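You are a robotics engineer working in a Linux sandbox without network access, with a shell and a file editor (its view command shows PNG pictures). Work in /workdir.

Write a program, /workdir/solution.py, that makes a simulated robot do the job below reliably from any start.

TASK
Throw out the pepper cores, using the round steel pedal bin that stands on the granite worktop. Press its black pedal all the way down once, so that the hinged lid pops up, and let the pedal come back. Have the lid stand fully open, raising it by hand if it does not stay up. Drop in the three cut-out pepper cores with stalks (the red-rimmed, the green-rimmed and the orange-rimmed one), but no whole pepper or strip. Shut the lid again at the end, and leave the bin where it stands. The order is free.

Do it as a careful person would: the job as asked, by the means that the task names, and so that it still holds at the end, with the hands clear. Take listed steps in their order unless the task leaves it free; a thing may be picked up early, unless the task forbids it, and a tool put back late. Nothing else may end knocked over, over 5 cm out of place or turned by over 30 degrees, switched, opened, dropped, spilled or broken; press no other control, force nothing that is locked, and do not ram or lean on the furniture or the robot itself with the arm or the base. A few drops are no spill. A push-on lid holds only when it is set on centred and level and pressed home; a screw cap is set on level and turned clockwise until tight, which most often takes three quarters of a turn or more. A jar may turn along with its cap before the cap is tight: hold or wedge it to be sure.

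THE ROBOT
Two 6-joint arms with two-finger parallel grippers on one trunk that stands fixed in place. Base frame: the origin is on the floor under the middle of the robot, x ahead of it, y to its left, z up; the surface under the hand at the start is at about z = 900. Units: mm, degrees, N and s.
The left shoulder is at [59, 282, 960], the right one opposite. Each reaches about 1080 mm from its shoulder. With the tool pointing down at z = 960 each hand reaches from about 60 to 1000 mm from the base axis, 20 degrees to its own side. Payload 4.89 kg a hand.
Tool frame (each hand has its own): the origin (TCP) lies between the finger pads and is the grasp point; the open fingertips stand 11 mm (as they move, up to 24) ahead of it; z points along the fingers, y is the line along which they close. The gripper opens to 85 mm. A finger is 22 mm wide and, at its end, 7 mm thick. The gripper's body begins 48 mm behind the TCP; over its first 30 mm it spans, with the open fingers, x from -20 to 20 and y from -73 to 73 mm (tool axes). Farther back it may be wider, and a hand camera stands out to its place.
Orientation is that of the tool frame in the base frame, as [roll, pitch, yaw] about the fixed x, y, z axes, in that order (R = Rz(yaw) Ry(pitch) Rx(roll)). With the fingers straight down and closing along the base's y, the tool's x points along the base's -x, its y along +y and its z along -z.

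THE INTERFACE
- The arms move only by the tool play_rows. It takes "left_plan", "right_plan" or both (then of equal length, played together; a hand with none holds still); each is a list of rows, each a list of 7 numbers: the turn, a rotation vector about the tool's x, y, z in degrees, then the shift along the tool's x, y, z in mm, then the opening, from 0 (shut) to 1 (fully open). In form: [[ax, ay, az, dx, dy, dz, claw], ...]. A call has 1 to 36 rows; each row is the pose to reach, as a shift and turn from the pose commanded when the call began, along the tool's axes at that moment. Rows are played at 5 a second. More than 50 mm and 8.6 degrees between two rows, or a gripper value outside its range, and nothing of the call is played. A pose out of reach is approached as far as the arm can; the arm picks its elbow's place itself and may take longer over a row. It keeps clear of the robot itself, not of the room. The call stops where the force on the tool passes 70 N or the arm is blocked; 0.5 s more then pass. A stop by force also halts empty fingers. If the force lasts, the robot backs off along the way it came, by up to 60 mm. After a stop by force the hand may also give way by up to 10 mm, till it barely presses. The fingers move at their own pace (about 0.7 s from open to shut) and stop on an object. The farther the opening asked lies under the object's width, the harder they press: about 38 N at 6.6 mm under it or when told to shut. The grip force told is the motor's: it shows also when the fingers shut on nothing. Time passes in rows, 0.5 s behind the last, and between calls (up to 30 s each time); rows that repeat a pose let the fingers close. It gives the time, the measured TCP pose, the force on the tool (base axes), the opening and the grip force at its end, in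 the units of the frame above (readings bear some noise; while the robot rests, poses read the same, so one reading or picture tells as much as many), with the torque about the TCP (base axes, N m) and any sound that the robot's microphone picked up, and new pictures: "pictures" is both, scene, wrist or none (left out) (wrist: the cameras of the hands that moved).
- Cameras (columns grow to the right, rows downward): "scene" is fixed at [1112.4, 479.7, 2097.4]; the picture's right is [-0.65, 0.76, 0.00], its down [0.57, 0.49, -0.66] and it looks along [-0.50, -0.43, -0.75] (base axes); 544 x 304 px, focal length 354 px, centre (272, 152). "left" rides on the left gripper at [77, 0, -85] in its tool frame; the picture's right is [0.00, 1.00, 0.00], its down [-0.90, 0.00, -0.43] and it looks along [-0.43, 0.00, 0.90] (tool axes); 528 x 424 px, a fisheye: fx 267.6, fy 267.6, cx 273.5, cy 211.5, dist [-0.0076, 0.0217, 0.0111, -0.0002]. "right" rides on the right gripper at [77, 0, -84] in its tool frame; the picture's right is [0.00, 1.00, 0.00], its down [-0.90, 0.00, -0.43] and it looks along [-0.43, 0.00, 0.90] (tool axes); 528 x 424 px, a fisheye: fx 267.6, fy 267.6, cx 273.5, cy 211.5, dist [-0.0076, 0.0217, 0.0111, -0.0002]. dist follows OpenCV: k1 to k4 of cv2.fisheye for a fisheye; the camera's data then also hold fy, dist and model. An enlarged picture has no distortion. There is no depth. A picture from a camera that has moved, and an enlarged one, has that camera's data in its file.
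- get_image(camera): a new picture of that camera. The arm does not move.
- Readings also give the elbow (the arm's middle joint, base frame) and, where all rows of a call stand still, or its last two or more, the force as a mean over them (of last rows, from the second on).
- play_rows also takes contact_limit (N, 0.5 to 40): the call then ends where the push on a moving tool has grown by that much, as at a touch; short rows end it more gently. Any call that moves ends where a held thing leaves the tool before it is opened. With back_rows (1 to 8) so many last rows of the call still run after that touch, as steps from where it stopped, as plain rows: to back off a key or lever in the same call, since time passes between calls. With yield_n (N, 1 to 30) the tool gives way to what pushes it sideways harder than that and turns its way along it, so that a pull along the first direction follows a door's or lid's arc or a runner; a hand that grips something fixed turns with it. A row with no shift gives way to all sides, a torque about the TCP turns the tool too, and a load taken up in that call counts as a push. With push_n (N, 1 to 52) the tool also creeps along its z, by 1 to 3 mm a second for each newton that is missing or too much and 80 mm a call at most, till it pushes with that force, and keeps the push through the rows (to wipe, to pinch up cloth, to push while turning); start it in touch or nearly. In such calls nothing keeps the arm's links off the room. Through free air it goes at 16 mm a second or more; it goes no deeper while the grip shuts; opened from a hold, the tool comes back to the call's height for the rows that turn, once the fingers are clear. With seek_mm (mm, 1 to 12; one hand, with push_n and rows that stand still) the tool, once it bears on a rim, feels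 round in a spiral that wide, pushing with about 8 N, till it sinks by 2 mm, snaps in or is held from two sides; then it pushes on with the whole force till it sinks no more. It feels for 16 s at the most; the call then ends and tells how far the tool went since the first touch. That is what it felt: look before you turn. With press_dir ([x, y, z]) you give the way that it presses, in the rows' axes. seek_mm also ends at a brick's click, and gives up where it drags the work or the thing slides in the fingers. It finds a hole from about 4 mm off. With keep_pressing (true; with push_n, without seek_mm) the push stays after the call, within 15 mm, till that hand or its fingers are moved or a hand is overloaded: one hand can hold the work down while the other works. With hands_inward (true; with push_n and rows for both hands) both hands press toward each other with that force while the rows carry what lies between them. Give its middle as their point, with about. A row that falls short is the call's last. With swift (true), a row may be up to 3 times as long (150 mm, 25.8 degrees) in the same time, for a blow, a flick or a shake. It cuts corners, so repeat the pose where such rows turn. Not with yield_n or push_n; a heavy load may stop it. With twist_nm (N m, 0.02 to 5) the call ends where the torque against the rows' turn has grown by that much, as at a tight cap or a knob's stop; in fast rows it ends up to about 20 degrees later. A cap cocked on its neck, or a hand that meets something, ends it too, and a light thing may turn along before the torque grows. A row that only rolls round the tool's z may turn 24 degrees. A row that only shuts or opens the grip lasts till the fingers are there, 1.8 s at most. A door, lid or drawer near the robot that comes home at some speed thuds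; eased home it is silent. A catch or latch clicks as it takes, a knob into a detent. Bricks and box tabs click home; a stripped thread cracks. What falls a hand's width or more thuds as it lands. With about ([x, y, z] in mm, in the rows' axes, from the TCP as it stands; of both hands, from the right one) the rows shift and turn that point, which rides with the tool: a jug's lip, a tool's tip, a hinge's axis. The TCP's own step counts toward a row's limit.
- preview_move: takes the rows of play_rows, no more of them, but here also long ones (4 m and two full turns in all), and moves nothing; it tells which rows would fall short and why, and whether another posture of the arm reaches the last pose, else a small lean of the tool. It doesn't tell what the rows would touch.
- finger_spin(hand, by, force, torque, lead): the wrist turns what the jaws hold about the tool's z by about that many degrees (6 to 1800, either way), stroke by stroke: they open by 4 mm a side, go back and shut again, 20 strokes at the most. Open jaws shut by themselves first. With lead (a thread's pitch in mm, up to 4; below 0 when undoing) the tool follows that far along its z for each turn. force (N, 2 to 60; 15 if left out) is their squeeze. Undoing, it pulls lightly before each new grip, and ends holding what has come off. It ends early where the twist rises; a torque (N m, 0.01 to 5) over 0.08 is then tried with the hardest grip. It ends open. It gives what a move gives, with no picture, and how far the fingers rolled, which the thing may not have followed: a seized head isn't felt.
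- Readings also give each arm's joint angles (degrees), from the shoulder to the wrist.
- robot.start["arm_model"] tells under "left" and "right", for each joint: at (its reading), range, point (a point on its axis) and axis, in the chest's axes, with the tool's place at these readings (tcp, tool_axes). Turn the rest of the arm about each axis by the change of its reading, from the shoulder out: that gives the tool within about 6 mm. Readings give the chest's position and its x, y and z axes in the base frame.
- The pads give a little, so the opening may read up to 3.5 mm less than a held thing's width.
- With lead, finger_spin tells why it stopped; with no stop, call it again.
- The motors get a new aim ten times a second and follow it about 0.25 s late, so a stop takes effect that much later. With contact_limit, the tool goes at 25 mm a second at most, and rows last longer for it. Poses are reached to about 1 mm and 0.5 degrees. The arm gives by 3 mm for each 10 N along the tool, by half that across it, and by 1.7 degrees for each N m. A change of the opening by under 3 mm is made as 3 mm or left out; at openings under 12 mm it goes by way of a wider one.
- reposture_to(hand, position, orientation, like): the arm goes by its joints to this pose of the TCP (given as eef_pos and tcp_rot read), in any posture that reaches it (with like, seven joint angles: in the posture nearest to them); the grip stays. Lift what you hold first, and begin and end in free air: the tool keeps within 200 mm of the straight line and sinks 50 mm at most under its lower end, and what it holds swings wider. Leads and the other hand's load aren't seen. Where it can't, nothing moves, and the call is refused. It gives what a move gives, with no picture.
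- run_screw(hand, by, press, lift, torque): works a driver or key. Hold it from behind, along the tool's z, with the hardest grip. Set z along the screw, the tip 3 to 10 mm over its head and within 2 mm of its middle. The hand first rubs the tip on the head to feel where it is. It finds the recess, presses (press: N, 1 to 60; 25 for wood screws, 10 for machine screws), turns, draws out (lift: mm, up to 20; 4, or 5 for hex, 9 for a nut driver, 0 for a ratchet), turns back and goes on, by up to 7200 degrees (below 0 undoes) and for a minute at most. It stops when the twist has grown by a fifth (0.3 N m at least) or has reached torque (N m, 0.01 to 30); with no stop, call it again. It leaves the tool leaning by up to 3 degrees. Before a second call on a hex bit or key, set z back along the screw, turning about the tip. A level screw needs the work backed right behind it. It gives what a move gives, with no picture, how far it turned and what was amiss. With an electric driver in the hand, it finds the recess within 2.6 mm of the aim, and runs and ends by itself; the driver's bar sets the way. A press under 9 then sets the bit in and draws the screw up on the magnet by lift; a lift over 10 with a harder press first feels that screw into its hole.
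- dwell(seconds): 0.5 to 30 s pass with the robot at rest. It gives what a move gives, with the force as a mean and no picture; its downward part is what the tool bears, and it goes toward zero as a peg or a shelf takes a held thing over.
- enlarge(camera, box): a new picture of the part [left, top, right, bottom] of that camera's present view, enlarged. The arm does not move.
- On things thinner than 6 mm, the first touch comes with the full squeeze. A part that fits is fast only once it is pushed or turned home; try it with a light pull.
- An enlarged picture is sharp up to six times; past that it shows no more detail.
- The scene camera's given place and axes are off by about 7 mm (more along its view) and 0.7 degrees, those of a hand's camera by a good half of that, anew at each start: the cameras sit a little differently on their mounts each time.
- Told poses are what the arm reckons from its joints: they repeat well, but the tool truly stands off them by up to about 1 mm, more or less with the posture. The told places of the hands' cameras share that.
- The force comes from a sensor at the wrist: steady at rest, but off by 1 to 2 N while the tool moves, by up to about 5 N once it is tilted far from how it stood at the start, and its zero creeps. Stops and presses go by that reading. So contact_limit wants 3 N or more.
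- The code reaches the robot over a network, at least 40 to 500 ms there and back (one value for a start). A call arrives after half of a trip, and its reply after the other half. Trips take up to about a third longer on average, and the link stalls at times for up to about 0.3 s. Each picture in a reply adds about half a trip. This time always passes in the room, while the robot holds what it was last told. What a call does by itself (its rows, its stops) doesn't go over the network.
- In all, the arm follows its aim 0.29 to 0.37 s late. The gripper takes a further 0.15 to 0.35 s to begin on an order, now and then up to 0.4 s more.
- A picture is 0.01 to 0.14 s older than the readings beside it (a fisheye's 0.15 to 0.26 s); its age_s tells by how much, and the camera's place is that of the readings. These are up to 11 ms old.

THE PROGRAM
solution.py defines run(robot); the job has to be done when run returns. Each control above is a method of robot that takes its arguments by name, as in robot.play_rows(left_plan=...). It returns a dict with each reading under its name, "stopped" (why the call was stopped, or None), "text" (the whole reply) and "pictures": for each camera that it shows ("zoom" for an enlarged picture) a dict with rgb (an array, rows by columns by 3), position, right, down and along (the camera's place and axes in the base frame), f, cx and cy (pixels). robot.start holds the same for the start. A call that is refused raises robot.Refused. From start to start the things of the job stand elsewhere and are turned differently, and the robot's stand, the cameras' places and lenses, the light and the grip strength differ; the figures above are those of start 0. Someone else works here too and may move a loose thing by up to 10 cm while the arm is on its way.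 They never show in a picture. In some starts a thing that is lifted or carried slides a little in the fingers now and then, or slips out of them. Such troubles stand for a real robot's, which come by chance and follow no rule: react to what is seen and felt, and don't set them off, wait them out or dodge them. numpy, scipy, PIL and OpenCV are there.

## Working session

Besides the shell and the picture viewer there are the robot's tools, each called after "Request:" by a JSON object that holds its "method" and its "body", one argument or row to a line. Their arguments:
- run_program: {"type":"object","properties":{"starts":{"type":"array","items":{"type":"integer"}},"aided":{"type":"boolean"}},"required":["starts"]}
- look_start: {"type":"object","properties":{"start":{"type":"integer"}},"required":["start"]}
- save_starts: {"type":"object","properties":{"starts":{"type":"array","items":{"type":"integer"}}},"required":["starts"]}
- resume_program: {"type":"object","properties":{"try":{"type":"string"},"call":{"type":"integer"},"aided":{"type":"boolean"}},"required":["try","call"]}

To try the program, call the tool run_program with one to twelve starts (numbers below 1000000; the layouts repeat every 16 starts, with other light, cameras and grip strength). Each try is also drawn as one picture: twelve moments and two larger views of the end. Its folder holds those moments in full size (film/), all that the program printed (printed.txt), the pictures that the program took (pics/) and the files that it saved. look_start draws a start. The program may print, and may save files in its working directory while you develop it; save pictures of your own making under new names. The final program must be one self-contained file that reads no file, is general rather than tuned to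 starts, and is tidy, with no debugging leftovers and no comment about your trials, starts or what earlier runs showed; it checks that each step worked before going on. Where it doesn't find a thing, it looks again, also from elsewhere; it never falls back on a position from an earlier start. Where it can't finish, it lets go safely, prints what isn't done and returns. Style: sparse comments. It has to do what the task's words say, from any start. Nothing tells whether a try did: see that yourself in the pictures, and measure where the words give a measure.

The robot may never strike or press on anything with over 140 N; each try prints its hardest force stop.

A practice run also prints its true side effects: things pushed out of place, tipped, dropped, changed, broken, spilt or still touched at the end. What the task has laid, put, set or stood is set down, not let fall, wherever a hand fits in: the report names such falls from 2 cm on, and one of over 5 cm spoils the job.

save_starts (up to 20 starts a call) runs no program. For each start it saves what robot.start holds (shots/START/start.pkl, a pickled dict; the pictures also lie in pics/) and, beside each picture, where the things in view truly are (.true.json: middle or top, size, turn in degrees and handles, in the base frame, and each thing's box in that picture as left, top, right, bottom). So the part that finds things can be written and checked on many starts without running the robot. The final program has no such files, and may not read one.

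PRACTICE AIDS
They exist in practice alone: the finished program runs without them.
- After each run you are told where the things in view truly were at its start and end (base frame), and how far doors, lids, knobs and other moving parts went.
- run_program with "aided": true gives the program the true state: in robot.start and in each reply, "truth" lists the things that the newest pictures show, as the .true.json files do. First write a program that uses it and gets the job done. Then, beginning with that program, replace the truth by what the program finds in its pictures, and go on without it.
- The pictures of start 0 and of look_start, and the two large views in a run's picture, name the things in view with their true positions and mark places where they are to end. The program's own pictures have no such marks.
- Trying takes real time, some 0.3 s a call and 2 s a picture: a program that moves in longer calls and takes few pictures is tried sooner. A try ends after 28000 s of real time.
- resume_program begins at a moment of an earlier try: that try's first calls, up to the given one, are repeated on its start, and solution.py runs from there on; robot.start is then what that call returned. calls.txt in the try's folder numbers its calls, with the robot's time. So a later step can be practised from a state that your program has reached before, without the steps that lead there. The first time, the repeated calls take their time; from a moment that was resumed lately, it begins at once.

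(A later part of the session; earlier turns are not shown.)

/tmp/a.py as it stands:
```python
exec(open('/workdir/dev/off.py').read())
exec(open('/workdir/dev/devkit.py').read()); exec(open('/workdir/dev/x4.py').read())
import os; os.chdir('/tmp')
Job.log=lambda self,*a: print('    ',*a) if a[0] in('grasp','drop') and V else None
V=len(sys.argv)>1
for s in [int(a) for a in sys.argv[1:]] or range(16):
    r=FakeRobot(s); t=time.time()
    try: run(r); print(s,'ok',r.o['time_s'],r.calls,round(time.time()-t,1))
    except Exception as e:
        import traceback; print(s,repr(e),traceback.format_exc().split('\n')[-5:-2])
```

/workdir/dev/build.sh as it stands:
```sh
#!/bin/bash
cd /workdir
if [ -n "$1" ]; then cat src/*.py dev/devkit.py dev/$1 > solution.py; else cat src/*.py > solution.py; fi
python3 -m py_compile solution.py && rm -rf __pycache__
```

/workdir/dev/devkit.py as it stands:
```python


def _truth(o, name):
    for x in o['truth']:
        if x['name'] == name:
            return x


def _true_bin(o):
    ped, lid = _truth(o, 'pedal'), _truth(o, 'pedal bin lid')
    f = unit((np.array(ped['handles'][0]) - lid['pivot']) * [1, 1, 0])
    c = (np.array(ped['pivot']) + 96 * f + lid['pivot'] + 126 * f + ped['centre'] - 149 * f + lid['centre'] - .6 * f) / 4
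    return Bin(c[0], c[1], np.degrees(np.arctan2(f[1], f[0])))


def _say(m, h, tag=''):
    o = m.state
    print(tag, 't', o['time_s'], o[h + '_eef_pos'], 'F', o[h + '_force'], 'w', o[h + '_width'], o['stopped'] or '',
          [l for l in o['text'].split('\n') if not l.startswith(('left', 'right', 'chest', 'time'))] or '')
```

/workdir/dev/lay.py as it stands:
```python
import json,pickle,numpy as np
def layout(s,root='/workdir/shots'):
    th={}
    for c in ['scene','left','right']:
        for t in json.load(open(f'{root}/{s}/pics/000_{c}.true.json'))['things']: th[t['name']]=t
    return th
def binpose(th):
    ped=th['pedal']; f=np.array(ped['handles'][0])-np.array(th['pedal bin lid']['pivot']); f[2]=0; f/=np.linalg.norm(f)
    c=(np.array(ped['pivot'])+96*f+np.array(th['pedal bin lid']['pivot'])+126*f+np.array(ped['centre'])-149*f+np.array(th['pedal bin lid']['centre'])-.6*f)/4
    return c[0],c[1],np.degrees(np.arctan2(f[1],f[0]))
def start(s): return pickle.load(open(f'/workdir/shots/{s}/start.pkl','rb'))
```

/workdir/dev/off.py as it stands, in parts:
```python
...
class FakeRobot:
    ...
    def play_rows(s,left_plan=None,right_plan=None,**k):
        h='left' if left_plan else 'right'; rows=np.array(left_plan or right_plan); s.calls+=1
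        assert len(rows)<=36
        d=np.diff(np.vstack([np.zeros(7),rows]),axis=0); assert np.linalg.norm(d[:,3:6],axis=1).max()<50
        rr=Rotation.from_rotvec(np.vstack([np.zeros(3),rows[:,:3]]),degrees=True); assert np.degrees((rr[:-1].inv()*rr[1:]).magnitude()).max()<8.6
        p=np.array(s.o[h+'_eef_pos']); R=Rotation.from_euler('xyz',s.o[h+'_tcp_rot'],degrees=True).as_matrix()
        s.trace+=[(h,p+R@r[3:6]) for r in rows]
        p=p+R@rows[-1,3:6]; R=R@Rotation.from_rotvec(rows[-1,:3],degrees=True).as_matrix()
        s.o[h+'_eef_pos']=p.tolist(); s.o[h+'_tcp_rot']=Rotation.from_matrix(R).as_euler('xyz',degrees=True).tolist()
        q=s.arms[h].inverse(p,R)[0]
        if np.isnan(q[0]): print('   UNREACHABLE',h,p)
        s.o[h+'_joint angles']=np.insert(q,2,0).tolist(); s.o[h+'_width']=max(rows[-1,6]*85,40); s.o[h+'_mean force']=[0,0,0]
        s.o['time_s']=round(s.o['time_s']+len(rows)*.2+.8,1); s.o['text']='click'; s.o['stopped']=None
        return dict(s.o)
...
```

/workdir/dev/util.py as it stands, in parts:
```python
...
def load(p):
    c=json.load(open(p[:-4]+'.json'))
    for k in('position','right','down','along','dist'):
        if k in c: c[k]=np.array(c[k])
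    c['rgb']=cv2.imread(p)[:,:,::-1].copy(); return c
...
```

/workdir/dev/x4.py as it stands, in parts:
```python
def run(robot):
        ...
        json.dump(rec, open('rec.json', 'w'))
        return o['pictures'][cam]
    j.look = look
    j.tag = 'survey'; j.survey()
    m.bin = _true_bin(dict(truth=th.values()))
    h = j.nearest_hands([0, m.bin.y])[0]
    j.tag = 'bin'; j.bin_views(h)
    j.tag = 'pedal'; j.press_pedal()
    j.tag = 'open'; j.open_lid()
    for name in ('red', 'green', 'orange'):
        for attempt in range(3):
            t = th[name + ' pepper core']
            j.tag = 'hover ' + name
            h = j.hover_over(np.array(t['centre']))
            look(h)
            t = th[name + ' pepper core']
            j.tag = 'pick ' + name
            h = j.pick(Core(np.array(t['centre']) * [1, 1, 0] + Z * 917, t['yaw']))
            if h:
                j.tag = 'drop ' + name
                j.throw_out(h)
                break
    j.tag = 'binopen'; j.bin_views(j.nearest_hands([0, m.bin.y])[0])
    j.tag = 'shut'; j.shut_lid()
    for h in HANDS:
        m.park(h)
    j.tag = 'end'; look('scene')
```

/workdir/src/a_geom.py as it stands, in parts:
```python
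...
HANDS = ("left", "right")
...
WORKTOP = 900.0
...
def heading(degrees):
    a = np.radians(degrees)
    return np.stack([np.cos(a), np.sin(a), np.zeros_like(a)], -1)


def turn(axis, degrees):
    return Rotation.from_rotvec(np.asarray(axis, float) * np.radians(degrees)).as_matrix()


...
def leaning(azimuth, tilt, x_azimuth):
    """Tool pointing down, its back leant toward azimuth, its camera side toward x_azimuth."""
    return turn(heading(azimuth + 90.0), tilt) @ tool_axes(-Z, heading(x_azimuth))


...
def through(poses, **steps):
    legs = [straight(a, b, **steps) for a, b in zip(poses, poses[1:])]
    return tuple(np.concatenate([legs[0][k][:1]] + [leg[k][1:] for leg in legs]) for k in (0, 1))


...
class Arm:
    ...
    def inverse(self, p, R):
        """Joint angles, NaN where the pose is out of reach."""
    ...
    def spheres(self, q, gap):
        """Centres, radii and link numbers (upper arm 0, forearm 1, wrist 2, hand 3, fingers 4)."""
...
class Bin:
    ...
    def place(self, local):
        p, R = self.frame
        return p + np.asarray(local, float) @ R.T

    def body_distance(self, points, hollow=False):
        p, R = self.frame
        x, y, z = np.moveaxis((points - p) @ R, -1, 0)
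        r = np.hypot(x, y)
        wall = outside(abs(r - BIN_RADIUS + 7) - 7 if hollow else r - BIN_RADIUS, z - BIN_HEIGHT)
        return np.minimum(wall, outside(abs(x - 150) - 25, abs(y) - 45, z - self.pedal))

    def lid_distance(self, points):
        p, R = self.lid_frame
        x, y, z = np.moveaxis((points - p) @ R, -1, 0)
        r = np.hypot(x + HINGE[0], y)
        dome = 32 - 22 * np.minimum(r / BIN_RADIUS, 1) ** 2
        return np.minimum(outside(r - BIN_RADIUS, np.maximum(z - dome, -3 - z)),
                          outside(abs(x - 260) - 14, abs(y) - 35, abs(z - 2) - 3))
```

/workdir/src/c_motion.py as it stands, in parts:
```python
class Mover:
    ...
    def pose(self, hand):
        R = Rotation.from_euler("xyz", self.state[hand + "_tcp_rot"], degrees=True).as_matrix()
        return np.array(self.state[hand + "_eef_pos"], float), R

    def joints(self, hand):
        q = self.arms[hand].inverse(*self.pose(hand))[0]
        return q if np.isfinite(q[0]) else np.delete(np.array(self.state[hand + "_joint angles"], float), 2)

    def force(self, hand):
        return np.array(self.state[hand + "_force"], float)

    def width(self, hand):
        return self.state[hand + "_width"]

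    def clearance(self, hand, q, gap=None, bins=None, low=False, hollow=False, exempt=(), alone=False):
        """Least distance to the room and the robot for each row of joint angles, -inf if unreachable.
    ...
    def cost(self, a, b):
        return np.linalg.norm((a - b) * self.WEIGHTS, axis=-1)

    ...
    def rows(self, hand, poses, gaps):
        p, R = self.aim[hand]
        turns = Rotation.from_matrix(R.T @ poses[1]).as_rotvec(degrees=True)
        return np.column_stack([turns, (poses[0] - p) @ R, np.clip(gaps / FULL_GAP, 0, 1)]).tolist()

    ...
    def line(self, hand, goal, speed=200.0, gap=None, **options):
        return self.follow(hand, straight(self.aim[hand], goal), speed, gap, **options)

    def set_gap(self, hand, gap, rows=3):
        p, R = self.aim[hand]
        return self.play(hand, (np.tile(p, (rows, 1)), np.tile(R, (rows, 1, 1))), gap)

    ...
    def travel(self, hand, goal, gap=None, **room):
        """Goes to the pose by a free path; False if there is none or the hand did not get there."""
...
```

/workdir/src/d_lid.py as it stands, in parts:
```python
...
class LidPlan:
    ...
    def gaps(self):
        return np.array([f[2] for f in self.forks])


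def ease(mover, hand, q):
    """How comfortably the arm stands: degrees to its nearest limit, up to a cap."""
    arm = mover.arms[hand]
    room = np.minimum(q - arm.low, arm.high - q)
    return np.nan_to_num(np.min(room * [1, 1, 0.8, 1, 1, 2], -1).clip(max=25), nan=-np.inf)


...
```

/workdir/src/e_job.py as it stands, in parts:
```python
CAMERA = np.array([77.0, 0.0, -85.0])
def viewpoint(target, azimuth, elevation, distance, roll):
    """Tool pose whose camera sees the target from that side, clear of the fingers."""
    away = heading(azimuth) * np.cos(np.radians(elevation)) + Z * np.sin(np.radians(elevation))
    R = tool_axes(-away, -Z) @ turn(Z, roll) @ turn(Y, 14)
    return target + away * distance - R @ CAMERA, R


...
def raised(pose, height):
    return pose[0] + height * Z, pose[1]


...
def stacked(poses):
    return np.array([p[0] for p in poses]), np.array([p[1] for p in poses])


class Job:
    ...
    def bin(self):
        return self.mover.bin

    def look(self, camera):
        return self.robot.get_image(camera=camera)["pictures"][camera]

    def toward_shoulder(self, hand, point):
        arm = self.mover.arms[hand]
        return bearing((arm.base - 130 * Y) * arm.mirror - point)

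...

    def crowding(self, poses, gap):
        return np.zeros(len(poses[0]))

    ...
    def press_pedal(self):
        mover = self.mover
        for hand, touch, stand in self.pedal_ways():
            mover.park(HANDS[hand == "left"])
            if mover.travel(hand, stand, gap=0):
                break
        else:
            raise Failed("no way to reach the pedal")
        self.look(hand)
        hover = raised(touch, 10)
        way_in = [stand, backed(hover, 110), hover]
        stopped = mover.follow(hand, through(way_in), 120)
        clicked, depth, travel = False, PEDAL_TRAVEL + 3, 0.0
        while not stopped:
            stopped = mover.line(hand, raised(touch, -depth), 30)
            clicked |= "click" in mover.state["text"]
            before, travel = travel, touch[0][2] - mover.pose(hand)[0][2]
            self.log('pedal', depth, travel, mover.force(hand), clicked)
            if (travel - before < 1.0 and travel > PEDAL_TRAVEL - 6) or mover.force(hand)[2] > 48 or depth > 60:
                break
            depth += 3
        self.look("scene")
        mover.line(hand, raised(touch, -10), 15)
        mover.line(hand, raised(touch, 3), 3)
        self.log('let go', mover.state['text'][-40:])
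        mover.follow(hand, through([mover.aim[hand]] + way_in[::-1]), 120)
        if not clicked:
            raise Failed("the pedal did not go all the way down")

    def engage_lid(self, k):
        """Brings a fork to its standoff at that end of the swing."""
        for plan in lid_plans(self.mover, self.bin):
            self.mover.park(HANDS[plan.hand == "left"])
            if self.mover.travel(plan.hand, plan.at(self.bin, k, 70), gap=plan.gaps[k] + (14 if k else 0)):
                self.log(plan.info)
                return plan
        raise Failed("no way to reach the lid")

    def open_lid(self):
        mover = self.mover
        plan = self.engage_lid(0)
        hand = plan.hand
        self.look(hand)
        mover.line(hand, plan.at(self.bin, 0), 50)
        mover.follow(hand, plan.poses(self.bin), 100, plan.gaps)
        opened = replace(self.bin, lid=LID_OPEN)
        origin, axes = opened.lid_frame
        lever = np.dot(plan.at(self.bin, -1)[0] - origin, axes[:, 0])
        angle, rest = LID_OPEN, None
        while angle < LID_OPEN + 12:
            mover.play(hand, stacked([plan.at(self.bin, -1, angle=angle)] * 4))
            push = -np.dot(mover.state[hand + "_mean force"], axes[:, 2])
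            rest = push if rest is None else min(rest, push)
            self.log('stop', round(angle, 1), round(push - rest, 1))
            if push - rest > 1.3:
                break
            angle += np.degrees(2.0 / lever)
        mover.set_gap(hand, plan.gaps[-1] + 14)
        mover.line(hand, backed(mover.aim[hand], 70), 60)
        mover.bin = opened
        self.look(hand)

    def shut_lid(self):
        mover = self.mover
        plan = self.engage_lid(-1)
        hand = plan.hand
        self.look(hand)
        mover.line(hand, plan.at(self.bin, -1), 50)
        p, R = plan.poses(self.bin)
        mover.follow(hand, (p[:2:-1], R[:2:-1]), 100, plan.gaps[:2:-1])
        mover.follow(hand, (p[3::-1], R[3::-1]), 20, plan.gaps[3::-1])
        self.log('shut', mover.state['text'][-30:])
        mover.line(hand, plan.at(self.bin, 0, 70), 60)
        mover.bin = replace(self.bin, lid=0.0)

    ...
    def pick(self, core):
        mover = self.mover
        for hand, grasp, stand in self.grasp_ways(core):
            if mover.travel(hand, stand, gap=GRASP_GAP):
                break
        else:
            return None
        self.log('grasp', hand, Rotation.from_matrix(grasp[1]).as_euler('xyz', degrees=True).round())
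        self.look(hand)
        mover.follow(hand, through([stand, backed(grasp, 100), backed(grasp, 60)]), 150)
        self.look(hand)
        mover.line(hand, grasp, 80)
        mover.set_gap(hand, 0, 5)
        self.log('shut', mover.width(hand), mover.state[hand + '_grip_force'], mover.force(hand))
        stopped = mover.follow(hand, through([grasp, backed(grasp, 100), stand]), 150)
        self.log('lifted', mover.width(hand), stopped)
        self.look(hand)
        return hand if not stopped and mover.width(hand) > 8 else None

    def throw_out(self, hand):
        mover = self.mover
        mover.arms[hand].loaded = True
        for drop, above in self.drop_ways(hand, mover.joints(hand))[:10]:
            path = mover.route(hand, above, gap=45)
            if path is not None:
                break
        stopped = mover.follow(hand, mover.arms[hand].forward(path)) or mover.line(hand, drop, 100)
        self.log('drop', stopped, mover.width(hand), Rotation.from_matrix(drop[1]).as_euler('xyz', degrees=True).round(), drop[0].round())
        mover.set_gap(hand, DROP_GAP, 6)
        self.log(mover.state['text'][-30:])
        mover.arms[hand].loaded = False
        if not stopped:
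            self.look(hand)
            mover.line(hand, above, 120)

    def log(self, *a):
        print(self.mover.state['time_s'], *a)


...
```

```bash
cd /workdir && python3 - <<'E'
p='src/e_job.py'; s=open(p).read()
s=s.replace("""        mover.set_gap(hand, 0, 5)
        self.log('shut', mover.width(hand), mover.state[hand + '_grip_force'], mover.force(hand))
""","""        for gap in np.arange(46.0, 18, -3.2):
            mover.set_gap(hand, gap, 4)
            if mover.state[hand + "_grip_force"] > 7:
                break
        self.log('shut', round(gap), mover.width(hand), mover.state[hand + '_grip_force'])
""")
s=s.replace("""        self.log('lifted', mover.width(hand), stopped)
""","""        if stopped: self.log('lifted', mover.width(hand), stopped)
""")
s=s.replace("""        self.log('grasp', hand, Rotation.from_matrix(grasp[1]).as_euler('xyz', degrees=True).round())
""","")
s=s.replace("""        self.log('drop', stopped, mover.width(hand), Rotation.from_matrix(drop[1]).as_euler('xyz', degrees=True).round(), drop[0].round())
""","""        if stopped: self.log('drop', stopped, mover.width(hand), mover.pose(hand)[0])
""")
s=s.replace("""        self.log(mover.state['text'][-30:])
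""","""        if 'thud' not in mover.state['text']: self.log('no thud')
""")
s=s.replace("""            self.log('pedal', depth, travel, mover.force(hand), clicked)
""","")
s=s.replace("""        mover.line(hand, raised(touch, -10), 15)
        mover.line(hand, raised(touch, 3), 3)
        self.log('let go', mover.state['text'][-40:])
""","""        self.log('pedal', hand, depth, round(travel), mover.force(hand)[2], clicked)
        mover.line(hand, raised(touch, -22), 15)
        mover.line(hand, raised(touch, 3), 3)
        if 'thud' in mover.state['text']: self.log('thud')
""")
s=s.replace("""                self.log(plan.info)
""","")
s=s.replace("""            self.log('stop', round(angle, 1), round(push - rest, 1))
""","")
s=s.replace("""        mover.set_gap(hand, plan.gaps[-1] + 14)
""","""        self.log('stop', hand, round(angle, 1), round(push - rest, 1))
        mover.set_gap(hand, plan.gaps[-1] + 14)
""")
s=s.replace("""R[3::-1]), 20, plan.gaps[3::-1])
        self.log('shut', mover.state['text'][-30:])""","""R[3::-1]), 10, plan.gaps[3::-1])
        if 'thud' in mover.state['text']: self.log('shut thud')""")
s=s.replace("""    def crowding(""","""    def peek(self):
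        \"\"\"A picture of the bin's floor.\"\"\"
        mover, target, options = self.mover, self.bin.place([0, 0, 30]), []
        for hand in HANDS:
            home = self.toward_shoulder(hand, target)
            for swing, elevation, distance, roll in product((0, -50, 50), (85, 78), (470, 520), range(0, 360, 45)):
                p, R = viewpoint(target, home + swing, elevation, distance, roll)
                eye = p + R @ CAMERA
                for pitch in (0, 15, 30):
                    Q = R @ turn(Y, pitch)
                    options.append((hand, eye - Q @ CAMERA, Q))
        for hand in HANDS:
            poses = [o[1:] for o in options if o[0] == hand]
            q = mover.arms[hand].inverse(*stacked(poses))
            good = np.nonzero((mover.clearance(hand, q, alone=True) > 25) & (ease(mover, hand, q) > 3))[0]
            for k in good[np.argsort(mover.cost(mover.joints(hand), q[good]))][:4]:
                if mover.travel(hand, poses[k]):
                    return self.look(hand)
        self.log('no peek')

    def crowding(""")
open(p,'w').write(s)
p='dev/x4.py'; s=open(p).read()
s=s.replace("    j.tag = 'binopen';","    j.tag = 'peek'; j.peek()\n    j.tag = 'binopen';")
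s=s.replace("j.open_lid()\n","j.open_lid(); look('scene')\n")
open(p,'w').write(s)
p='dev/off.py'; s=open(p).read()
s=s.replace("s.o[h+'_mean force']=[0,0,0]","s.o[h+'_grip_force']=10*(rows[-1,6]*85<40); s.n=getattr(s,'n',0)+1 if np.abs(d[1:,:6]).max(initial=0)<1e-9 else 0; s.o[h+'_mean force']=[3*(s.n>4)*v for v in heading(np.array(_true_bin(s.start).yaw))]")
s=s.replace("s.o['text']='click'","s.o['text']='click thud'")
open(p,'w').write(s)
E
cat > /tmp/b.py <<'E'
exec(open('/workdir/dev/off.py').read())
exec(open('/workdir/dev/devkit.py').read())
for s in range(16):
    r=FakeRobot(s); j=Job(r); m=j.mover; b=_true_bin(r.start); out=[]
    for hand in HANDS:
        p,R=m.pose(hand)
        high = np.array([400.0, p[1], WORKTOP + 570]), leaning(180, 25, 180)
        q=m.arms[hand].inverse(*through([(p, R), (p + [-40, 0, 90], R), high]))
        c,rr,l=m.arms[hand].spheres(q,85)
        d=(np.minimum(b.body_distance(c),b.lid_distance(c))-rr).min(1)
        out.append((p.round(),d[0].round(),d.min().round()))
    print(s,*out)
E
python3 /tmp/b.py; sed -i "s/if a\[0\] in('grasp','drop') and V/if a[0] in ('no peek',)/" /tmp/a.py; python3 /tmp/a.py
```

```text
0 (array([ 513.,  282., 1229.]), np.float64(61.0), np.float64(61.0)) (array([ 513., -282., 1230.]), np.float64(316.0), np.float64(316.0))
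1 (array([ 513.,  282., 1229.]), np.float64(402.0), np.float64(402.0)) (array([ 513., -282., 1230.]), np.float64(66.0), np.float64(66.0))
2 (array([ 513.,  282., 1230.]), np.float64(100.0), np.float64(100.0)) (array([ 514., -282., 1230.]), np.float64(351.0), np.float64(351.0))
3 (array([ 513.,  282., 1229.]), np.float64(274.0), np.float64(274.0)) (array([ 513., -282., 1230.]), np.float64(207.0), np.float64(207.0))
4 (array([ 513.,  282., 1230.]), np.float64(297.0), np.float64(297.0)) (array([ 513., -282., 1230.]), np.float64(197.0), np.float64(197.0))
5 (array([ 513.,  282., 1230.]), np.float64(356.0), np.float64(356.0)) (array([ 513., -282., 1230.]), np.float64(122.0), np.float64(122.0))
6 (array([ 512.,  282., 1230.]), np.float64(327.0), np.float64(327.0)) (array([ 384., -282., 1229.]), np.float64(80.0), np.float64(80.0))
7 (array([ 513.,  282., 1230.]), np.float64(388.0), np.float64(388.0)) (array([ 513., -281., 1229.]), np.float64(54.0), np.float64(54.0))
8 (array([ 513.,  282., 1230.]), np.float64(90.0), np.float64(90.0)) (array([ 513., -282., 1230.]), np.float64(344.0), np.float64(344.0))
9 (array([ 513.,  282., 1230.]), np.float64(292.0), np.float64(292.0)) (array([ 383., -282., 1229.]), np.float64(54.0), np.float64(54.0))
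10 (array([ 513.,  282., 1229.]), np.float64(246.0), np.float64(246.0)) (array([ 513., -282., 1230.]), np.float64(65.0), np.float64(65.0))
11 (array([ 513.,  282., 1230.]), np.float64(109.0), np.float64(109.0)) (array([ 512., -282., 1230.]), np.float64(78.0), np.float64(78.0))
12 (array([ 512.,  282., 1230.]), np.float64(279.0), np.float64(279.0)) (array([ 383., -282., 1230.]), np.float64(59.0), np.float64(59.0))
13 (array([ 513.,  282., 1230.]), np.float64(248.0), np.float64(248.0)) (array([ 513., -282., 1230.]), np.float64(88.0), np.float64(88.0))
14 (array([ 512.,  282., 1230.]), np.float64(451.0), np.float64(451.0)) (array([ 383., -282., 1230.]), np.float64(40.0), np.float64(40.0))
15 (array([ 513.,  282., 1230.]), np.float64(47.0), np.float64(47.0)) (array([ 513., -282., 1230.]), np.float64(401.0), np.float64(401.0))
0 ok 221.8 82 4.1
1 ok 216.4 81 2.7
2 ok 227.6 83 3.3
3 ok 236.4 84 4.9
4 ok 231.8 83 5.5
5 ok 226.2 83 3.1
6 ok 217.8 81 3.0
7 ok 212.0 80 2.7
8 ok 219.4 81 3.0
9 ok 215.8 80 4.7
10 ok 225.2 81 6.2
11 ok 231.6 81 8.1
12 ok 210.4 80 3.7
13 ok 217.0 81 2.9
14 ok 238.0 84 3.8
15 ok 210.2 81 2.9
```

```bash
cd /workdir && dev/build.sh x4.py
```

```text
(no output)
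```

Request:
{"method": "run_program", "body": {
  "starts": [16,17,18,20,21,22,23,24],
  "aided": true
}}

```text
start 16: the program ran to its end; ended at 228 s after 109 calls; force stops 0; side effects: none; picture: runs/014_start16/film.png
truly, at the start (base frame, mm): pedal middle [608.0, 288.0, 939.0], turned to -0.0 degrees (shut 0.0, open 6.0); pedal bin lid middle [716.0, 186.0, 1263.0], turned to -0.0 degrees (shut 0.0, open 94.0); red pepper core middle [865.0, -289.0, 917.0], turned -48.0 degrees; green pepper core middle [919.0, -215.0, 918.0], turned -7.0 degrees; orange pepper core middle [670.0, -85.0, 917.0], turned -89.0 degrees; lid middle [585.0, -305.0, 959.0], turned -178.0 degrees; lid middle [585.0, -185.0, 959.0], turned 178.0 degrees; food box middle [585.0, -305.0, 930.0], turned -178.0 degrees; food box middle [585.0, -185.0, 930.0], turned 178.0 degrees; pedal bin middle [717.0, 185.0, 1072.0], turned -133.0 degrees; kitchen scale middle [330.0, -350.0, 909.0], turned -180.0 degrees; green pepper strip middle [589.0, -478.0, 911.0], turned -98.0 degrees; green pepper strip middle [564.0, -496.0, 911.0], turned 104.0 degrees; kitchen scale tare button middle [275.0, -264.0, 919.0], slid to -0.0 (shut 0.0, open 2.0); freezer bag middle [565.0, 0.0, 957.0]; dinner plate middle [600.0, -490.0, 910.0], turned 90.0 degrees
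truly, at the end (base frame, mm): pedal middle [606.0, 286.0, 939.0], turned to -0.0 degrees (shut 0.0, open 6.0); pedal bin lid middle [715.0, 185.0, 1263.0], turned to -0.0 degrees (shut 0.0, open 94.0)
truly, parts that move: pedal turns from 0 (shut) to 6 (open) degrees: -0 at the start, -0 to 6.5 on the way, -0 at the end; pedal bin lid turns from 0 (shut) to 94 (open) degrees: -0 at the start, -0 to 94 on the way, -0 at the end; kitchen scale tare button slides from 0 (shut) to 2 (open) mm: -0 at the start, -0 to -0 on the way, -0 at the end; top island drawer slides from 0 (shut) to 475 (open) mm: 0 at the start, 0 to 0 on the way, 0 at the end; second island drawer slides from 0 (shut) to 475 (open) mm: 0 at the start, 0 to 0 on the way, 0 at the end
30.4 pedal left 35.0 29 12.1 True
74.8 stop right 98.1 4.2
98.1 shut 36 39.5 8.1
134.7 shut 36 39.5 7.3
168.3 shut 36 40.0 8.7

start 17: the program ran to its end; ended at 239 s after 108 calls; force stops 0; side effects: none; picture: runs/014_start17/film.png
truly, at the start (base frame, mm): pedal middle [598.0, -260.0, 939.0], turned to -0.0 degrees (shut 0.0, open 6.0); pedal bin lid middle [747.0, -266.0, 1263.0], turned to -0.0 degrees (shut 0.0, open 94.0); red pepper core middle [604.0, 59.0, 917.0], turned -168.0 degrees; green pepper core middle [485.0, 261.0, 918.0], turned -179.0 degrees; orange pepper core middle [605.0, 269.0, 917.0], turned -13.0 degrees; red bell pepper middle [480.0, 398.0, 936.0], turned -70.0 degrees; green bell pepper middle [575.0, 414.0, 934.0], turned 105.0 degrees; pedal bin middle [748.0, -266.0, 1072.0], turned -92.0 degrees; lid middle [765.0, 255.0, 959.0], turned 2.0 degrees; lid middle [765.0, 135.0, 959.0], turned -2.0 degrees; food box middle [765.0, 255.0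, 930.0], turned 2.0 degrees; red pepper strip middle [710.0, 444.0, 912.0], turned -102.0 degrees; food box middle [765.0, 135.0, 930.0], turned -2.0 degrees; red pepper strip middle [735.0, 452.0, 911.0], turned -81.0 degrees; flat paper towel middle [530.0, 555.0, 900.0], its own corners [[421.0, 619.0, 900.0], [429.0, 480.0, 900.0], [639.0, 491.0, 900.0], [631.0, 630.0, 900.0]], 100% lying open; green pepper strip middle [761.0, 428.0, 911.0], turned 82.0 degrees
truly, at the end (base frame, mm): pedal middle [598.0, -262.0, 939.0], turned to -0.0 degrees (shut 0.0, open 6.0); pedal bin lid middle [747.0, -266.0, 1263.0], turned to -0.0 degrees (shut 0.0, open 94.0); red pepper core middle [804.0, -336.0, 940.0], turned -35.0 degrees; bin top [748.0, -266.0, 924.0], turned -92.0 degrees; green pepper core middle [728.0, -214.0, 942.0], turned 179.0 degrees; orange pepper core middle [675.0, -265.0, 941.0], turned 160.0 degrees
truly, parts that move: pedal turns from 0 (shut) to 6 (open) degrees: -0 at the start, -0 to 6.5 on the way, -0 at the end; pedal bin lid turns from 0 (shut) to 94 (open) degrees: -0 at the start, -0 to 94 on the way, -0 at the end
35.4 pedal right 35.0 30 12.5 True
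76.0 stop right 97.6 3.6
100.8 shut 36 39.7 12.8
135.1 shut 36 39.7 9.3
170.2 shut 36 39.7 12.4

start 18: the program ran to its end; ended at 274 s after 117 calls; force stops 0; side effects: freezer bag was pushed out of place; pressed on island top with the arm or base; picture: runs/014_start18/film.png
truly, at the start (base frame, mm): pedal middle [630.0, 188.0, 939.0], turned to -0.0 degrees (shut 0.0, open 6.0); pedal bin lid middle [779.0, 190.0, 1263.0], turned to -0.0 degrees (shut 0.0, open 94.0); red pepper core middle [770.0, -154.0, 917.0], turned 36.0 degrees; green pepper core middle [907.0, -207.0, 918.0], turned -56.0 degrees; orange pepper core middle [765.0, 6.0, 917.0], turned 0.0 degrees; lid middle [585.0, -205.0, 959.0], turned -178.0 degrees; food box middle [585.0, -205.0, 930.0], turned -178.0 degrees; freezer bag middle [565.0, 100.0, 957.0]; lid middle [585.0, -85.0, 959.0], turned 178.0 degrees; green pepper strip middle [589.0, -378.0, 911.0], turned -98.0 degrees; green pepper strip middle [564.0, -396.0, 911.0], turned 104.0 degrees; dinner plate middle [600.0, -390.0, 910.0], turned 90.0 degrees; red pepper strip middle [615.0, -402.0, 911.0], turned 99.0 degrees; red pepper strip middle [640.0, -394.0, 912.0], turned 78.0 degrees; spinner crank middle [330.0, -543.0, 1051.0], turned to 0.0 degrees (shut 0.0, open 360.0); kitchen scale middle [330.0, -250.0, 909.0], turned -180.0 degrees
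truly, at the end (base frame, mm): pedal middle [630.0, 192.0, 939.0], turned to -0.0 degrees (shut 0.0, open 6.0); pedal bin lid middle [779.0, 192.0, 1263.0], turned to -0.0 degrees (shut 0.0, open 94.0); spinner crank middle [330.0, -543.0, 1051.0], turned to 0.0 degrees (shut 0.0, open 360.0); salad spinner lid middle [330.0, -550.0, 1030.0], turned 90.0 degrees
truly, parts that move: pedal turns from 0 (shut) to 6 (open) degrees: -0 at the start, -0 to 6.5 on the way, -0 at the end; pedal bin lid turns from 0 (shut) to 94 (open) degrees: -0 at the start, -0 to 94 on the way, -0 at the end; spinner crank turns from 0 (shut) to 360 (open) degrees: 0 at the start, 0 to 0 on the way, 0 at the end
37.0 pedal left 38.0 30 16.5 True
81.7 stop left 100.5 5.0
108.7 shut 36 39.6 10.9
144.2 shut 36 39.6 9.3
194.1 shut 36 40.8 13.7

start 20: the program ran to its end; ended at 226 s after 110 calls; force stops 0; side effects: none; picture: runs/014_start20/film.png
truly, at the start (base frame, mm): pedal middle [783.0, -229.0, 939.0], turned to -0.0 degrees (shut 0.0, open 6.0); pedal bin lid middle [823.0, -86.0, 1263.0], turned to -0.0 degrees (shut 0.0, open 94.0); red pepper core middle [880.0, 151.0, 917.0], turned -112.0 degrees; green pepper core middle [830.0, 303.0, 918.0], turned 15.0 degrees; orange pepper core middle [719.0, 129.0, 917.0], turned -171.0 degrees; red bell pepper middle [730.0, 448.0, 936.0], turned -70.0 degrees; pedal bin middle [823.0, -85.0, 1072.0], turned -16.0 degrees
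truly, at the end (base frame, mm): pedal middle [779.0, -229.0, 939.0], turned to -0.0 degrees (shut 0.0, open 6.0); pedal bin lid middle [822.0, -86.0, 1263.0], turned to -0.0 degrees (shut 0.0, open 94.0); red pepper core middle [860.0, -64.0, 941.0], turned -126.0 degrees; bin top [822.0, -85.0, 924.0], turned -16.0 degrees; green pepper core middle [820.0, -43.0, 942.0], turned 109.0 degrees; orange pepper core middle [831.0, -158.0, 940.0], turned 156.0 degrees
truly, parts that move: pedal turns from 0 (shut) to 6 (open) degrees: -0 at the start, -0 to 6.5 on the way, -0 at the end; pedal bin lid turns from 0 (shut) to 94 (open) degrees: -0 at the start, -0 to 94 on the way, -0 at the end
29.6 pedal right 35.0 30 12.6 True
69.1 stop right 99.0 3.4
95.9 shut 36 39.1 11.2
135.3 shut 36 39.1 11.5
169.2 shut 36 39.5 10.3

start 21: the program ran to its end; ended at 228 s after 110 calls; force stops 0; side effects: none; picture: runs/014_start21/film.png
truly, at the start (base frame, mm): pedal middle [716.0, -87.0, 939.0], turned to -0.0 degrees (shut 0.0, open 6.0); pedal bin lid middle [794.0, -213.0, 1263.0], turned to -0.0 degrees (shut 0.0, open 94.0); red pepper core middle [703.0, 54.0, 917.0], turned -158.0 degrees; green pepper core middle [815.0, 221.0, 918.0], turned 99.0 degrees; orange pepper core middle [721.0, 162.0, 917.0], turned 150.0 degrees; red bell pepper middle [730.0, 348.0, 936.0], turned -70.0 degrees; pedal bin middle [795.0, -214.0, 1072.0], turned -148.0 degrees; green bell pepper middle [825.0, 364.0, 934.0], turned 105.0 degrees
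truly, at the end (base frame, mm): pedal middle [714.0, -87.0, 939.0], turned to -0.0 degrees (shut 0.0, open 6.0); pedal bin lid middle [794.0, -213.0, 1263.0], turned to -0.0 degrees (shut 0.0, open 94.0); red pepper core middle [851.0, -279.0, 943.0], turned -128.0 degrees; bin top [794.0, -214.0, 924.0], turned -148.0 degrees; green pepper core middle [843.0, -241.0, 940.0], turned -11.0 degrees; orange pepper core middle [803.0, -274.0, 940.0], turned -77.0 degrees
truly, parts that move: pedal turns from 0 (shut) to 6 (open) degrees: -0 at the start, -0 to 6.5 on the way, -0 at the end; pedal bin lid turns from 0 (shut) to 94 (open) degrees: -0 at the start, -0 to 94 on the way, -0 at the end; right island cupboard door turns from 0 (shut) to 108 (open) degrees: 0 at the start, 0 to 0 on the way, 0 at the end; top island drawer slides from 0 (shut) to 475 (open) mm: 0 at the start, 0 to 0 on the way, 0 at the end; second island drawer slides from 0 (shut) to 475 (open) mm: 0 at the start, 0 to 0 on the way, 0 at the end
33.1 pedal left 35.0 29 17.4 True
75.6 stop right 96.7 5.0
98.4 shut 36 39.6 14.8
131.0 shut 36 39.1 10.3
163.0 shut 36 39.1 12.6

start 22: the program ran to its end; ended at 261 s after 108 calls; force stops 0; side effects: none; picture: runs/014_start22/film.png
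truly, at the start (base frame, mm): pedal middle [494.0, -149.0, 939.0], turned to -0.0 degrees (shut 0.0, open 6.0); pedal bin lid middle [617.0, -232.0, 1263.0], turned to -0.0 degrees (shut 0.0, open 94.0); red pepper core middle [456.0, 78.0, 917.0], turned -3.0 degrees; green pepper core middle [502.0, 258.0, 918.0], turned -82.0 degrees; orange pepper core middle [538.0, 111.0, 917.0], turned 108.0 degrees; red bell pepper middle [480.0, 398.0, 936.0], turned -70.0 degrees; green bell pepper middle [575.0, 414.0, 934.0], turned 105.0 degrees; pedal bin middle [618.0, -233.0, 1072.0], turned -124.0 degrees; lid middle [765.0, 255.0, 959.0], turned 2.0 degrees; lid middle [765.0, 135.0, 959.0], turned -2.0 degrees; food box middle [765.0, 255.0, 930.0], turned 2.0 degrees; red pepper strip middle [710.0, 444.0, 912.0], turned -102.0 degrees; food box middle [765.0, 135.0, 930.0], turned -2.0 degrees; red pepper strip middle [735.0, 452.0, 911.0], turned -81.0 degrees; flat paper towel middle [530.0, 555.0, 900.0], its own corners [[421.0, 619.0, 900.0], [429.0, 480.0, 900.0], [639.0, 491.0, 900.0], [631.0, 630.0, 900.0]], 100% lying open; green pepper strip middle [761.0, 428.0, 911.0], turned 82.0 degrees
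truly, at the end (base frame, mm): pedal middle [493.0, -150.0, 939.0], turned to -0.0 degrees (shut 0.0, open 6.0); pedal bin lid middle [617.0, -233.0, 1263.0], turned to -0.0 degrees (shut 0.0, open 94.0); red pepper core middle [565.0, -168.0, 940.0], turned 119.0 degrees; bin top [618.0, -233.0, 924.0], turned -124.0 degrees; green pepper core middle [598.0, -326.0, 944.0], turned 157.0 degrees; orange pepper core middle [564.0, -289.0, 941.0], turned -152.0 degrees
truly, parts that move: pedal turns from 0 (shut) to 6 (open) degrees: -0 at the start, -0 to 6.5 on the way, -0 at the end; pedal bin lid turns from 0 (shut) to 94 (open) degrees: -0 at the start, -0 to 94 on the way, -0 at the end; right island cupboard door turns from 0 (shut) to 108 (open) degrees: 0 at the start, 0 to 0 on the way, 0 at the end; top island drawer slides from 0 (shut) to 475 (open) mm: 0 at the start, 0 to 0 on the way, 0 at the end; second island drawer slides from 0 (shut) to 475 (open) mm: 0 at the start, 0 to 0 on the way, 0 at the end
42.1 pedal right 38.0 30 23.4 True
85.9 stop right 96.7 1.6
113.5 shut 36 39.9 10.7
153.1 shut 36 39.6 8.6
193.7 shut 36 39.6 11.1

start 23: the program ran to its end; ended at 215 s after 108 calls; force stops 0; side effects: none; picture: runs/014_start23/film.png
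truly, at the start (base frame, mm): pedal middle [596.0, -198.0, 939.0], turned to -0.0 degrees (shut 0.0, open 6.0); pedal bin lid middle [730.0, -264.0, 1263.0], turned to -0.0 degrees (shut 0.0, open 94.0); red pepper core middle [542.0, 271.0, 917.0], turned 176.0 degrees; green pepper core middle [514.0, 95.0, 918.0], turned -131.0 degrees; orange pepper core middle [439.0, 219.0, 917.0], turned -172.0 degrees; red bell pepper middle [480.0, 398.0, 936.0], turned -70.0 degrees; green bell pepper middle [575.0, 414.0, 934.0], turned 105.0 degrees; pedal bin middle [731.0, -264.0, 1072.0], turned -116.0 degrees; lid middle [765.0, 255.0, 959.0], turned 2.0 degrees; lid middle [765.0, 135.0, 959.0], turned -2.0 degrees; food box middle [765.0, 255.0, 930.0], turned 2.0 degrees; red pepper strip middle [710.0, 444.0, 912.0], turned -102.0 degrees; food box middle [765.0, 135.0, 930.0], turned -2.0 degrees; red pepper strip middle [735.0, 452.0, 911.0], turned -81.0 degrees; flat paper towel middle [530.0, 555.0, 900.0], its own corners [[421.0, 619.0, 900.0], [429.0, 480.0, 900.0], [639.0, 491.0, 900.0], [631.0, 630.0, 900.0]], 100% lying open; green pepper strip middle [761.0, 428.0, 911.0], turned 82.0 degrees
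truly, at the end (base frame, mm): pedal middle [595.0, -200.0, 939.0], turned to -0.0 degrees (shut 0.0, open 6.0); pedal bin lid middle [730.0, -264.0, 1263.0], turned to -0.0 degrees (shut 0.0, open 94.0); red pepper core middle [769.0, -330.0, 940.0], turned -64.0 degrees; bin top [731.0, -264.0, 924.0], turned -115.0 degrees; green pepper core middle [677.0, -205.0, 940.0], turned 106.0 degrees; orange pepper core middle [728.0, -347.0, 940.0], turned -110.0 degrees
truly, parts that move: pedal turns from 0 (shut) to 6 (open) degrees: -0 at the start, -0 to 6.5 on the way, -0 at the end; pedal bin lid turns from 0 (shut) to 94 (open) degrees: -0 at the start, -0 to 94 on the way, -0 at the end; top island drawer slides from 0 (shut) to 475 (open) mm: 0 at the start, 0 to 0 on the way, 0 at the end
33.3 pedal right 38.0 30 18.7 True
72.8 stop right 98.2 4.9
94.5 shut 36 39.6 10.9
126.9 shut 36 39.1 9.9
157.7 shut 36 39.6 10.9

start 24: the program ran to its end; ended at 219 s after 108 calls; force stops 0; side effects: none; picture: runs/014_start24/film.png
truly, at the start (base frame, mm): pedal middle [622.0, 144.0, 939.0], turned to -0.0 degrees (shut 0.0, open 6.0); pedal bin lid middle [754.0, 213.0, 1263.0], turned to -0.0 degrees (shut 0.0, open 94.0); red pepper core middle [936.0, -263.0, 917.0], turned -149.0 degrees; green pepper core middle [771.0, -245.0, 918.0], turned 160.0 degrees; orange pepper core middle [912.0, -37.0, 917.0], turned -8.0 degrees; lid middle [635.0, -255.0, 959.0], turned -178.0 degrees; lid middle [635.0, -135.0, 959.0], turned 178.0 degrees; food box middle [635.0, -255.0, 930.0], turned -178.0 degrees; kitchen scale middle [380.0, -300.0, 909.0], turned -180.0 degrees; pedal bin middle [755.0, 213.0, 1072.0], turned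 -63.0 degrees; food box middle [635.0, -135.0, 930.0], turned 178.0 degrees; kitchen scale tare button middle [325.0, -214.0, 919.0], slid to -0.0 (shut 0.0, open 2.0); freezer bag middle [613.0, 55.0, 950.0]; green pepper strip middle [614.0, -446.0, 911.0], turned 104.0 degrees; green pepper strip middle [639.0, -428.0, 911.0], turned -98.0 degrees; spinner crank middle [380.0, -593.0, 1051.0], turned to 0.0 degrees (shut 0.0, open 360.0)
truly, at the end (base frame, mm): pedal middle [621.0, 145.0, 939.0], turned to -0.0 degrees (shut 0.0, open 6.0); pedal bin lid middle [754.0, 213.0, 1263.0], turned to -0.0 degrees (shut 0.0, open 94.0); spinner crank middle [380.0, -593.0, 1051.0], turned to 0.0 degrees (shut 0.0, open 360.0)
truly, parts that move: pedal turns from 0 (shut) to 6 (open) degrees: -0 at the start, -0 to 6.5 on the way, -0 at the end; pedal bin lid turns from 0 (shut) to 94 (open) degrees: -0 at the start, -0 to 94 on the way, -0 at the end; kitchen scale tare button slides from 0 (shut) to 2 (open) mm: -0 at the start, -0 to -0 on the way, -0 at the end; spinner crank turns from 0 (shut) to 360 (open) degrees: 0 at the start, 0 to 0 on the way, 0 at the end; top island drawer slides from 0 (shut) to 475 (open) mm: 0 at the start, 0 to 0 on the way, 0 at the end; second island drawer slides from 0 (shut) to 475 (open) mm: 0 at the start, 0 to 0 on the way, 0 at the end; right island cupboard door turns from 0 (shut) to 108 (open) degrees: 0 at the start, 0 to 0 on the way, 0 at the end
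31.6 pedal left 35.0 30 10.5 True
70.9 stop left 97.5 2.9
93.6 shut 36 40.0 8.4
124.2 shut 36 39.7 7.6
158.2 shut 36 39.1 7.8
```

View /workdir/runs/014_start18/film.png

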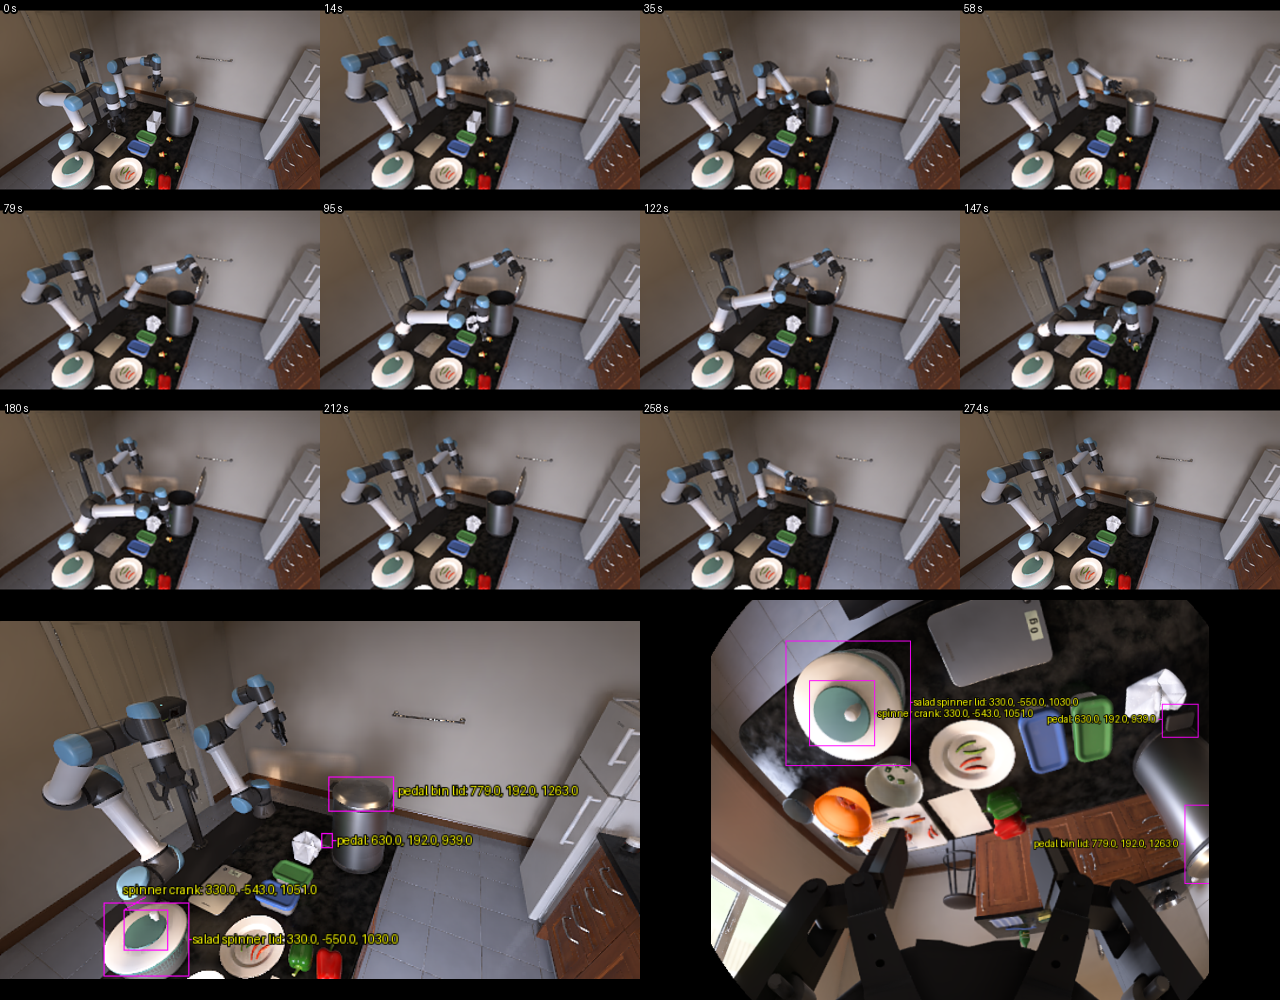

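```bash
cd /workdir && cat dev/util.py dev/lay.py && python3 - <<'E'
import json,glob,numpy as np
from scipy.spatial.transform import Rotation as Ro
d='runs/014_start18'
rec=json.load(open(d+'/rec.json')); pics=sorted(glob.glob(d+'/pics/*.png'))[3:]
print(len(rec),len(pics))
for r,p in zip(rec,pics):
    print(p[-13:],r['tag'],np.round(r['pose'][0]) if r['pose'] else '',np.round(np.array(r['pose'][1])[:,2],2) if r['pose'] else '',np.round(np.array(r['pose'][1])[:,0],2) if r['pose'] else '',r['things']['freezer bag']['centre'])
E
```

```text
import json,numpy as np,cv2
def load(p):
    c=json.load(open(p[:-4]+'.json'))
    for k in('position','right','down','along','dist'):
        if k in c: c[k]=np.array(c[k])
    c['rgb']=cv2.imread(p)[:,:,::-1].copy(); return c
def bright(rgb,g=0.6): return (255*(rgb/255.)**g).astype(np.uint8)
import json,pickle,numpy as np
def layout(s,root='/workdir/shots'):
    th={}
    for c in ['scene','left','right']:
        for t in json.load(open(f'{root}/{s}/pics/000_{c}.true.json'))['things']: th[t['name']]=t
    return th
def binpose(th):
    ped=th['pedal']; f=np.array(ped['handles'][0])-np.array(th['pedal bin lid']['pivot']); f[2]=0; f/=np.linalg.norm(f)
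    c=(np.array(ped['pivot'])+96*f+np.array(th['pedal bin lid']['pivot'])+126*f+np.array(ped['centre'])-149*f+np.array(th['pedal bin lid']['centre'])-.6*f)/4
    return c[0],c[1],np.degrees(np.arctan2(f[1],f[0]))
def start(s): return pickle.load(open(f'/workdir/shots/{s}/start.pkl','rb'))
32 32
/004_left.png survey [ 400.  282. 1470.] [ 0.42  0.   -0.91] [-0.91  0.   -0.42] [565.0, 100.0, 957.0]
005_right.png survey [ 400. -282. 1470.] [ 0.42  0.   -0.91] [-0.91  0.   -0.42] [565.0, 100.0, 957.0]
006_scene.png survey    [565.0, 100.0, 957.0]
/008_left.png bin [ 627.  406. 1275.] [ 0.45 -0.75 -0.48] [-0.82 -0.57  0.12] [565.0, 100.0, 957.0]
/011_left.png bin [ 631.  211. 1389.] [ 0.43 -0.06 -0.9 ] [-0.89  0.12 -0.43] [565.0, 100.0, 957.0]
/013_left.png bin [ 515.  172. 1275.] [ 0.87  0.13 -0.48] [-0.08  0.99  0.12] [565.0, 100.0, 957.0]
/017_left.png pedal [ 562.  187. 1178.] [ 0.47  0.01 -0.88] [-0.88 -0.01 -0.47] [565.0, 100.0, 957.0]
025_scene.png pedal    [551.0, 111.0, 928.0]
/033_left.png open [ 562.  229. 1253.] [ 0.87 -0.48 -0.  ] [ 0.48  0.87 -0.  ] [550.0, 111.0, 928.0]
/049_left.png open [ 881.  343. 1389.] [ 0.63 -0.57 -0.53] [-0.16  0.57 -0.8 ] [550.0, 111.0, 928.0]
050_scene.png open    [550.0, 111.0, 928.0]
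052_right.png hover red [ 768. -154. 1123.] [-0.01 -0.   -1.  ] [-1.   -0.    0.01] [550.0, 111.0, 928.0]
055_right.png pick red [ 770. -154. 1131.] [ 0. -0. -1.] [-0.81 -0.58 -0.  ] [550.0, 111.0, 928.0]
057_right.png pick red [ 770. -154.  986.] [ 0.  0. -1.] [-0.81 -0.59 -0.  ] [550.0, 111.0, 928.0]
066_right.png pick red [ 771. -153. 1130.] [-0. -0. -1.] [-0.81 -0.59  0.01] [550.0, 111.0, 928.0]
071_right.png drop red [ 735.  170. 1265.] [ 0.68  0.46 -0.57] [-0.48 -0.32 -0.82] [550.0, 111.0, 928.0]
075_right.png hover green [ 852. -207. 1126.] [ 0.26  0.   -0.97] [-0.97 -0.   -0.26] [550.0, 111.0, 928.0]
078_right.png pick green [ 884. -203. 1133.] [ 0.21 -0.05 -0.98] [-0.54  0.83 -0.15] [550.0, 111.0, 928.0]
080_right.png pick green [ 892. -204.  989.] [ 0.2  -0.04 -0.98] [-0.54  0.83 -0.14] [550.0, 111.0, 928.0]
089_right.png pick green [ 885. -201. 1132.] [ 0.2  -0.05 -0.98] [-0.54  0.83 -0.15] [550.0, 111.0, 928.0]
094_right.png drop green [ 750.  159. 1266.] [ 0.37  0.73 -0.57] [0.26 0.51 0.82] [550.0, 111.0, 928.0]
/099_left.png hover orange [ 726.  -32. 1124.] [ 0.19  0.18 -0.97] [-0.01  0.98  0.18] [550.0, 111.0, 928.0]
103_right.png pick orange [ 748.  -12. 1129.] [ 0.14  0.14 -0.98] [-0.85 -0.49 -0.2 ] [550.0, 111.0, 928.0]
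105_right.png pick orange [755.  -4. 988.] [ 0.14  0.14 -0.98] [-0.85 -0.49 -0.2 ] [550.0, 111.0, 928.0]
113_right.png pick orange [ 749.  -11. 1131.] [ 0.14  0.14 -0.98] [-0.85 -0.49 -0.2 ] [550.0, 111.0, 928.0]
118_right.png drop orange [ 736.  171. 1265.] [ 0.68  0.45 -0.58] [-0.48 -0.32 -0.82] [550.0, 111.0, 928.0]
/123_left.png peek [ 671.  244. 1283.] [ 0.34 -0.22 -0.91] [ 0.52 -0.76  0.38] [550.0, 111.0, 928.0]
/131_left.png binopen [ 555.  357. 1388.] [ 0.65 -0.58 -0.49] [-0.61 -0.79  0.12] [550.0, 111.0, 928.0]
/134_left.png binopen [ 516.  227. 1506.] [ 0.61 -0.08 -0.79] [-0.78  0.11 -0.61] [550.0, 111.0, 928.0]
/136_left.png binopen [ 447.  182. 1419.] [ 0.87  0.12 -0.48] [-0.07  0.99  0.12] [550.0, 111.0, 928.0]
/138_left.png shut [ 865.  342. 1385.] [ 0.68 -0.57 -0.46] [-0.07  0.57 -0.82] [550.0, 111.0, 928.0]
146_scene.png end    [550.0, 111.0, 928.0]
```

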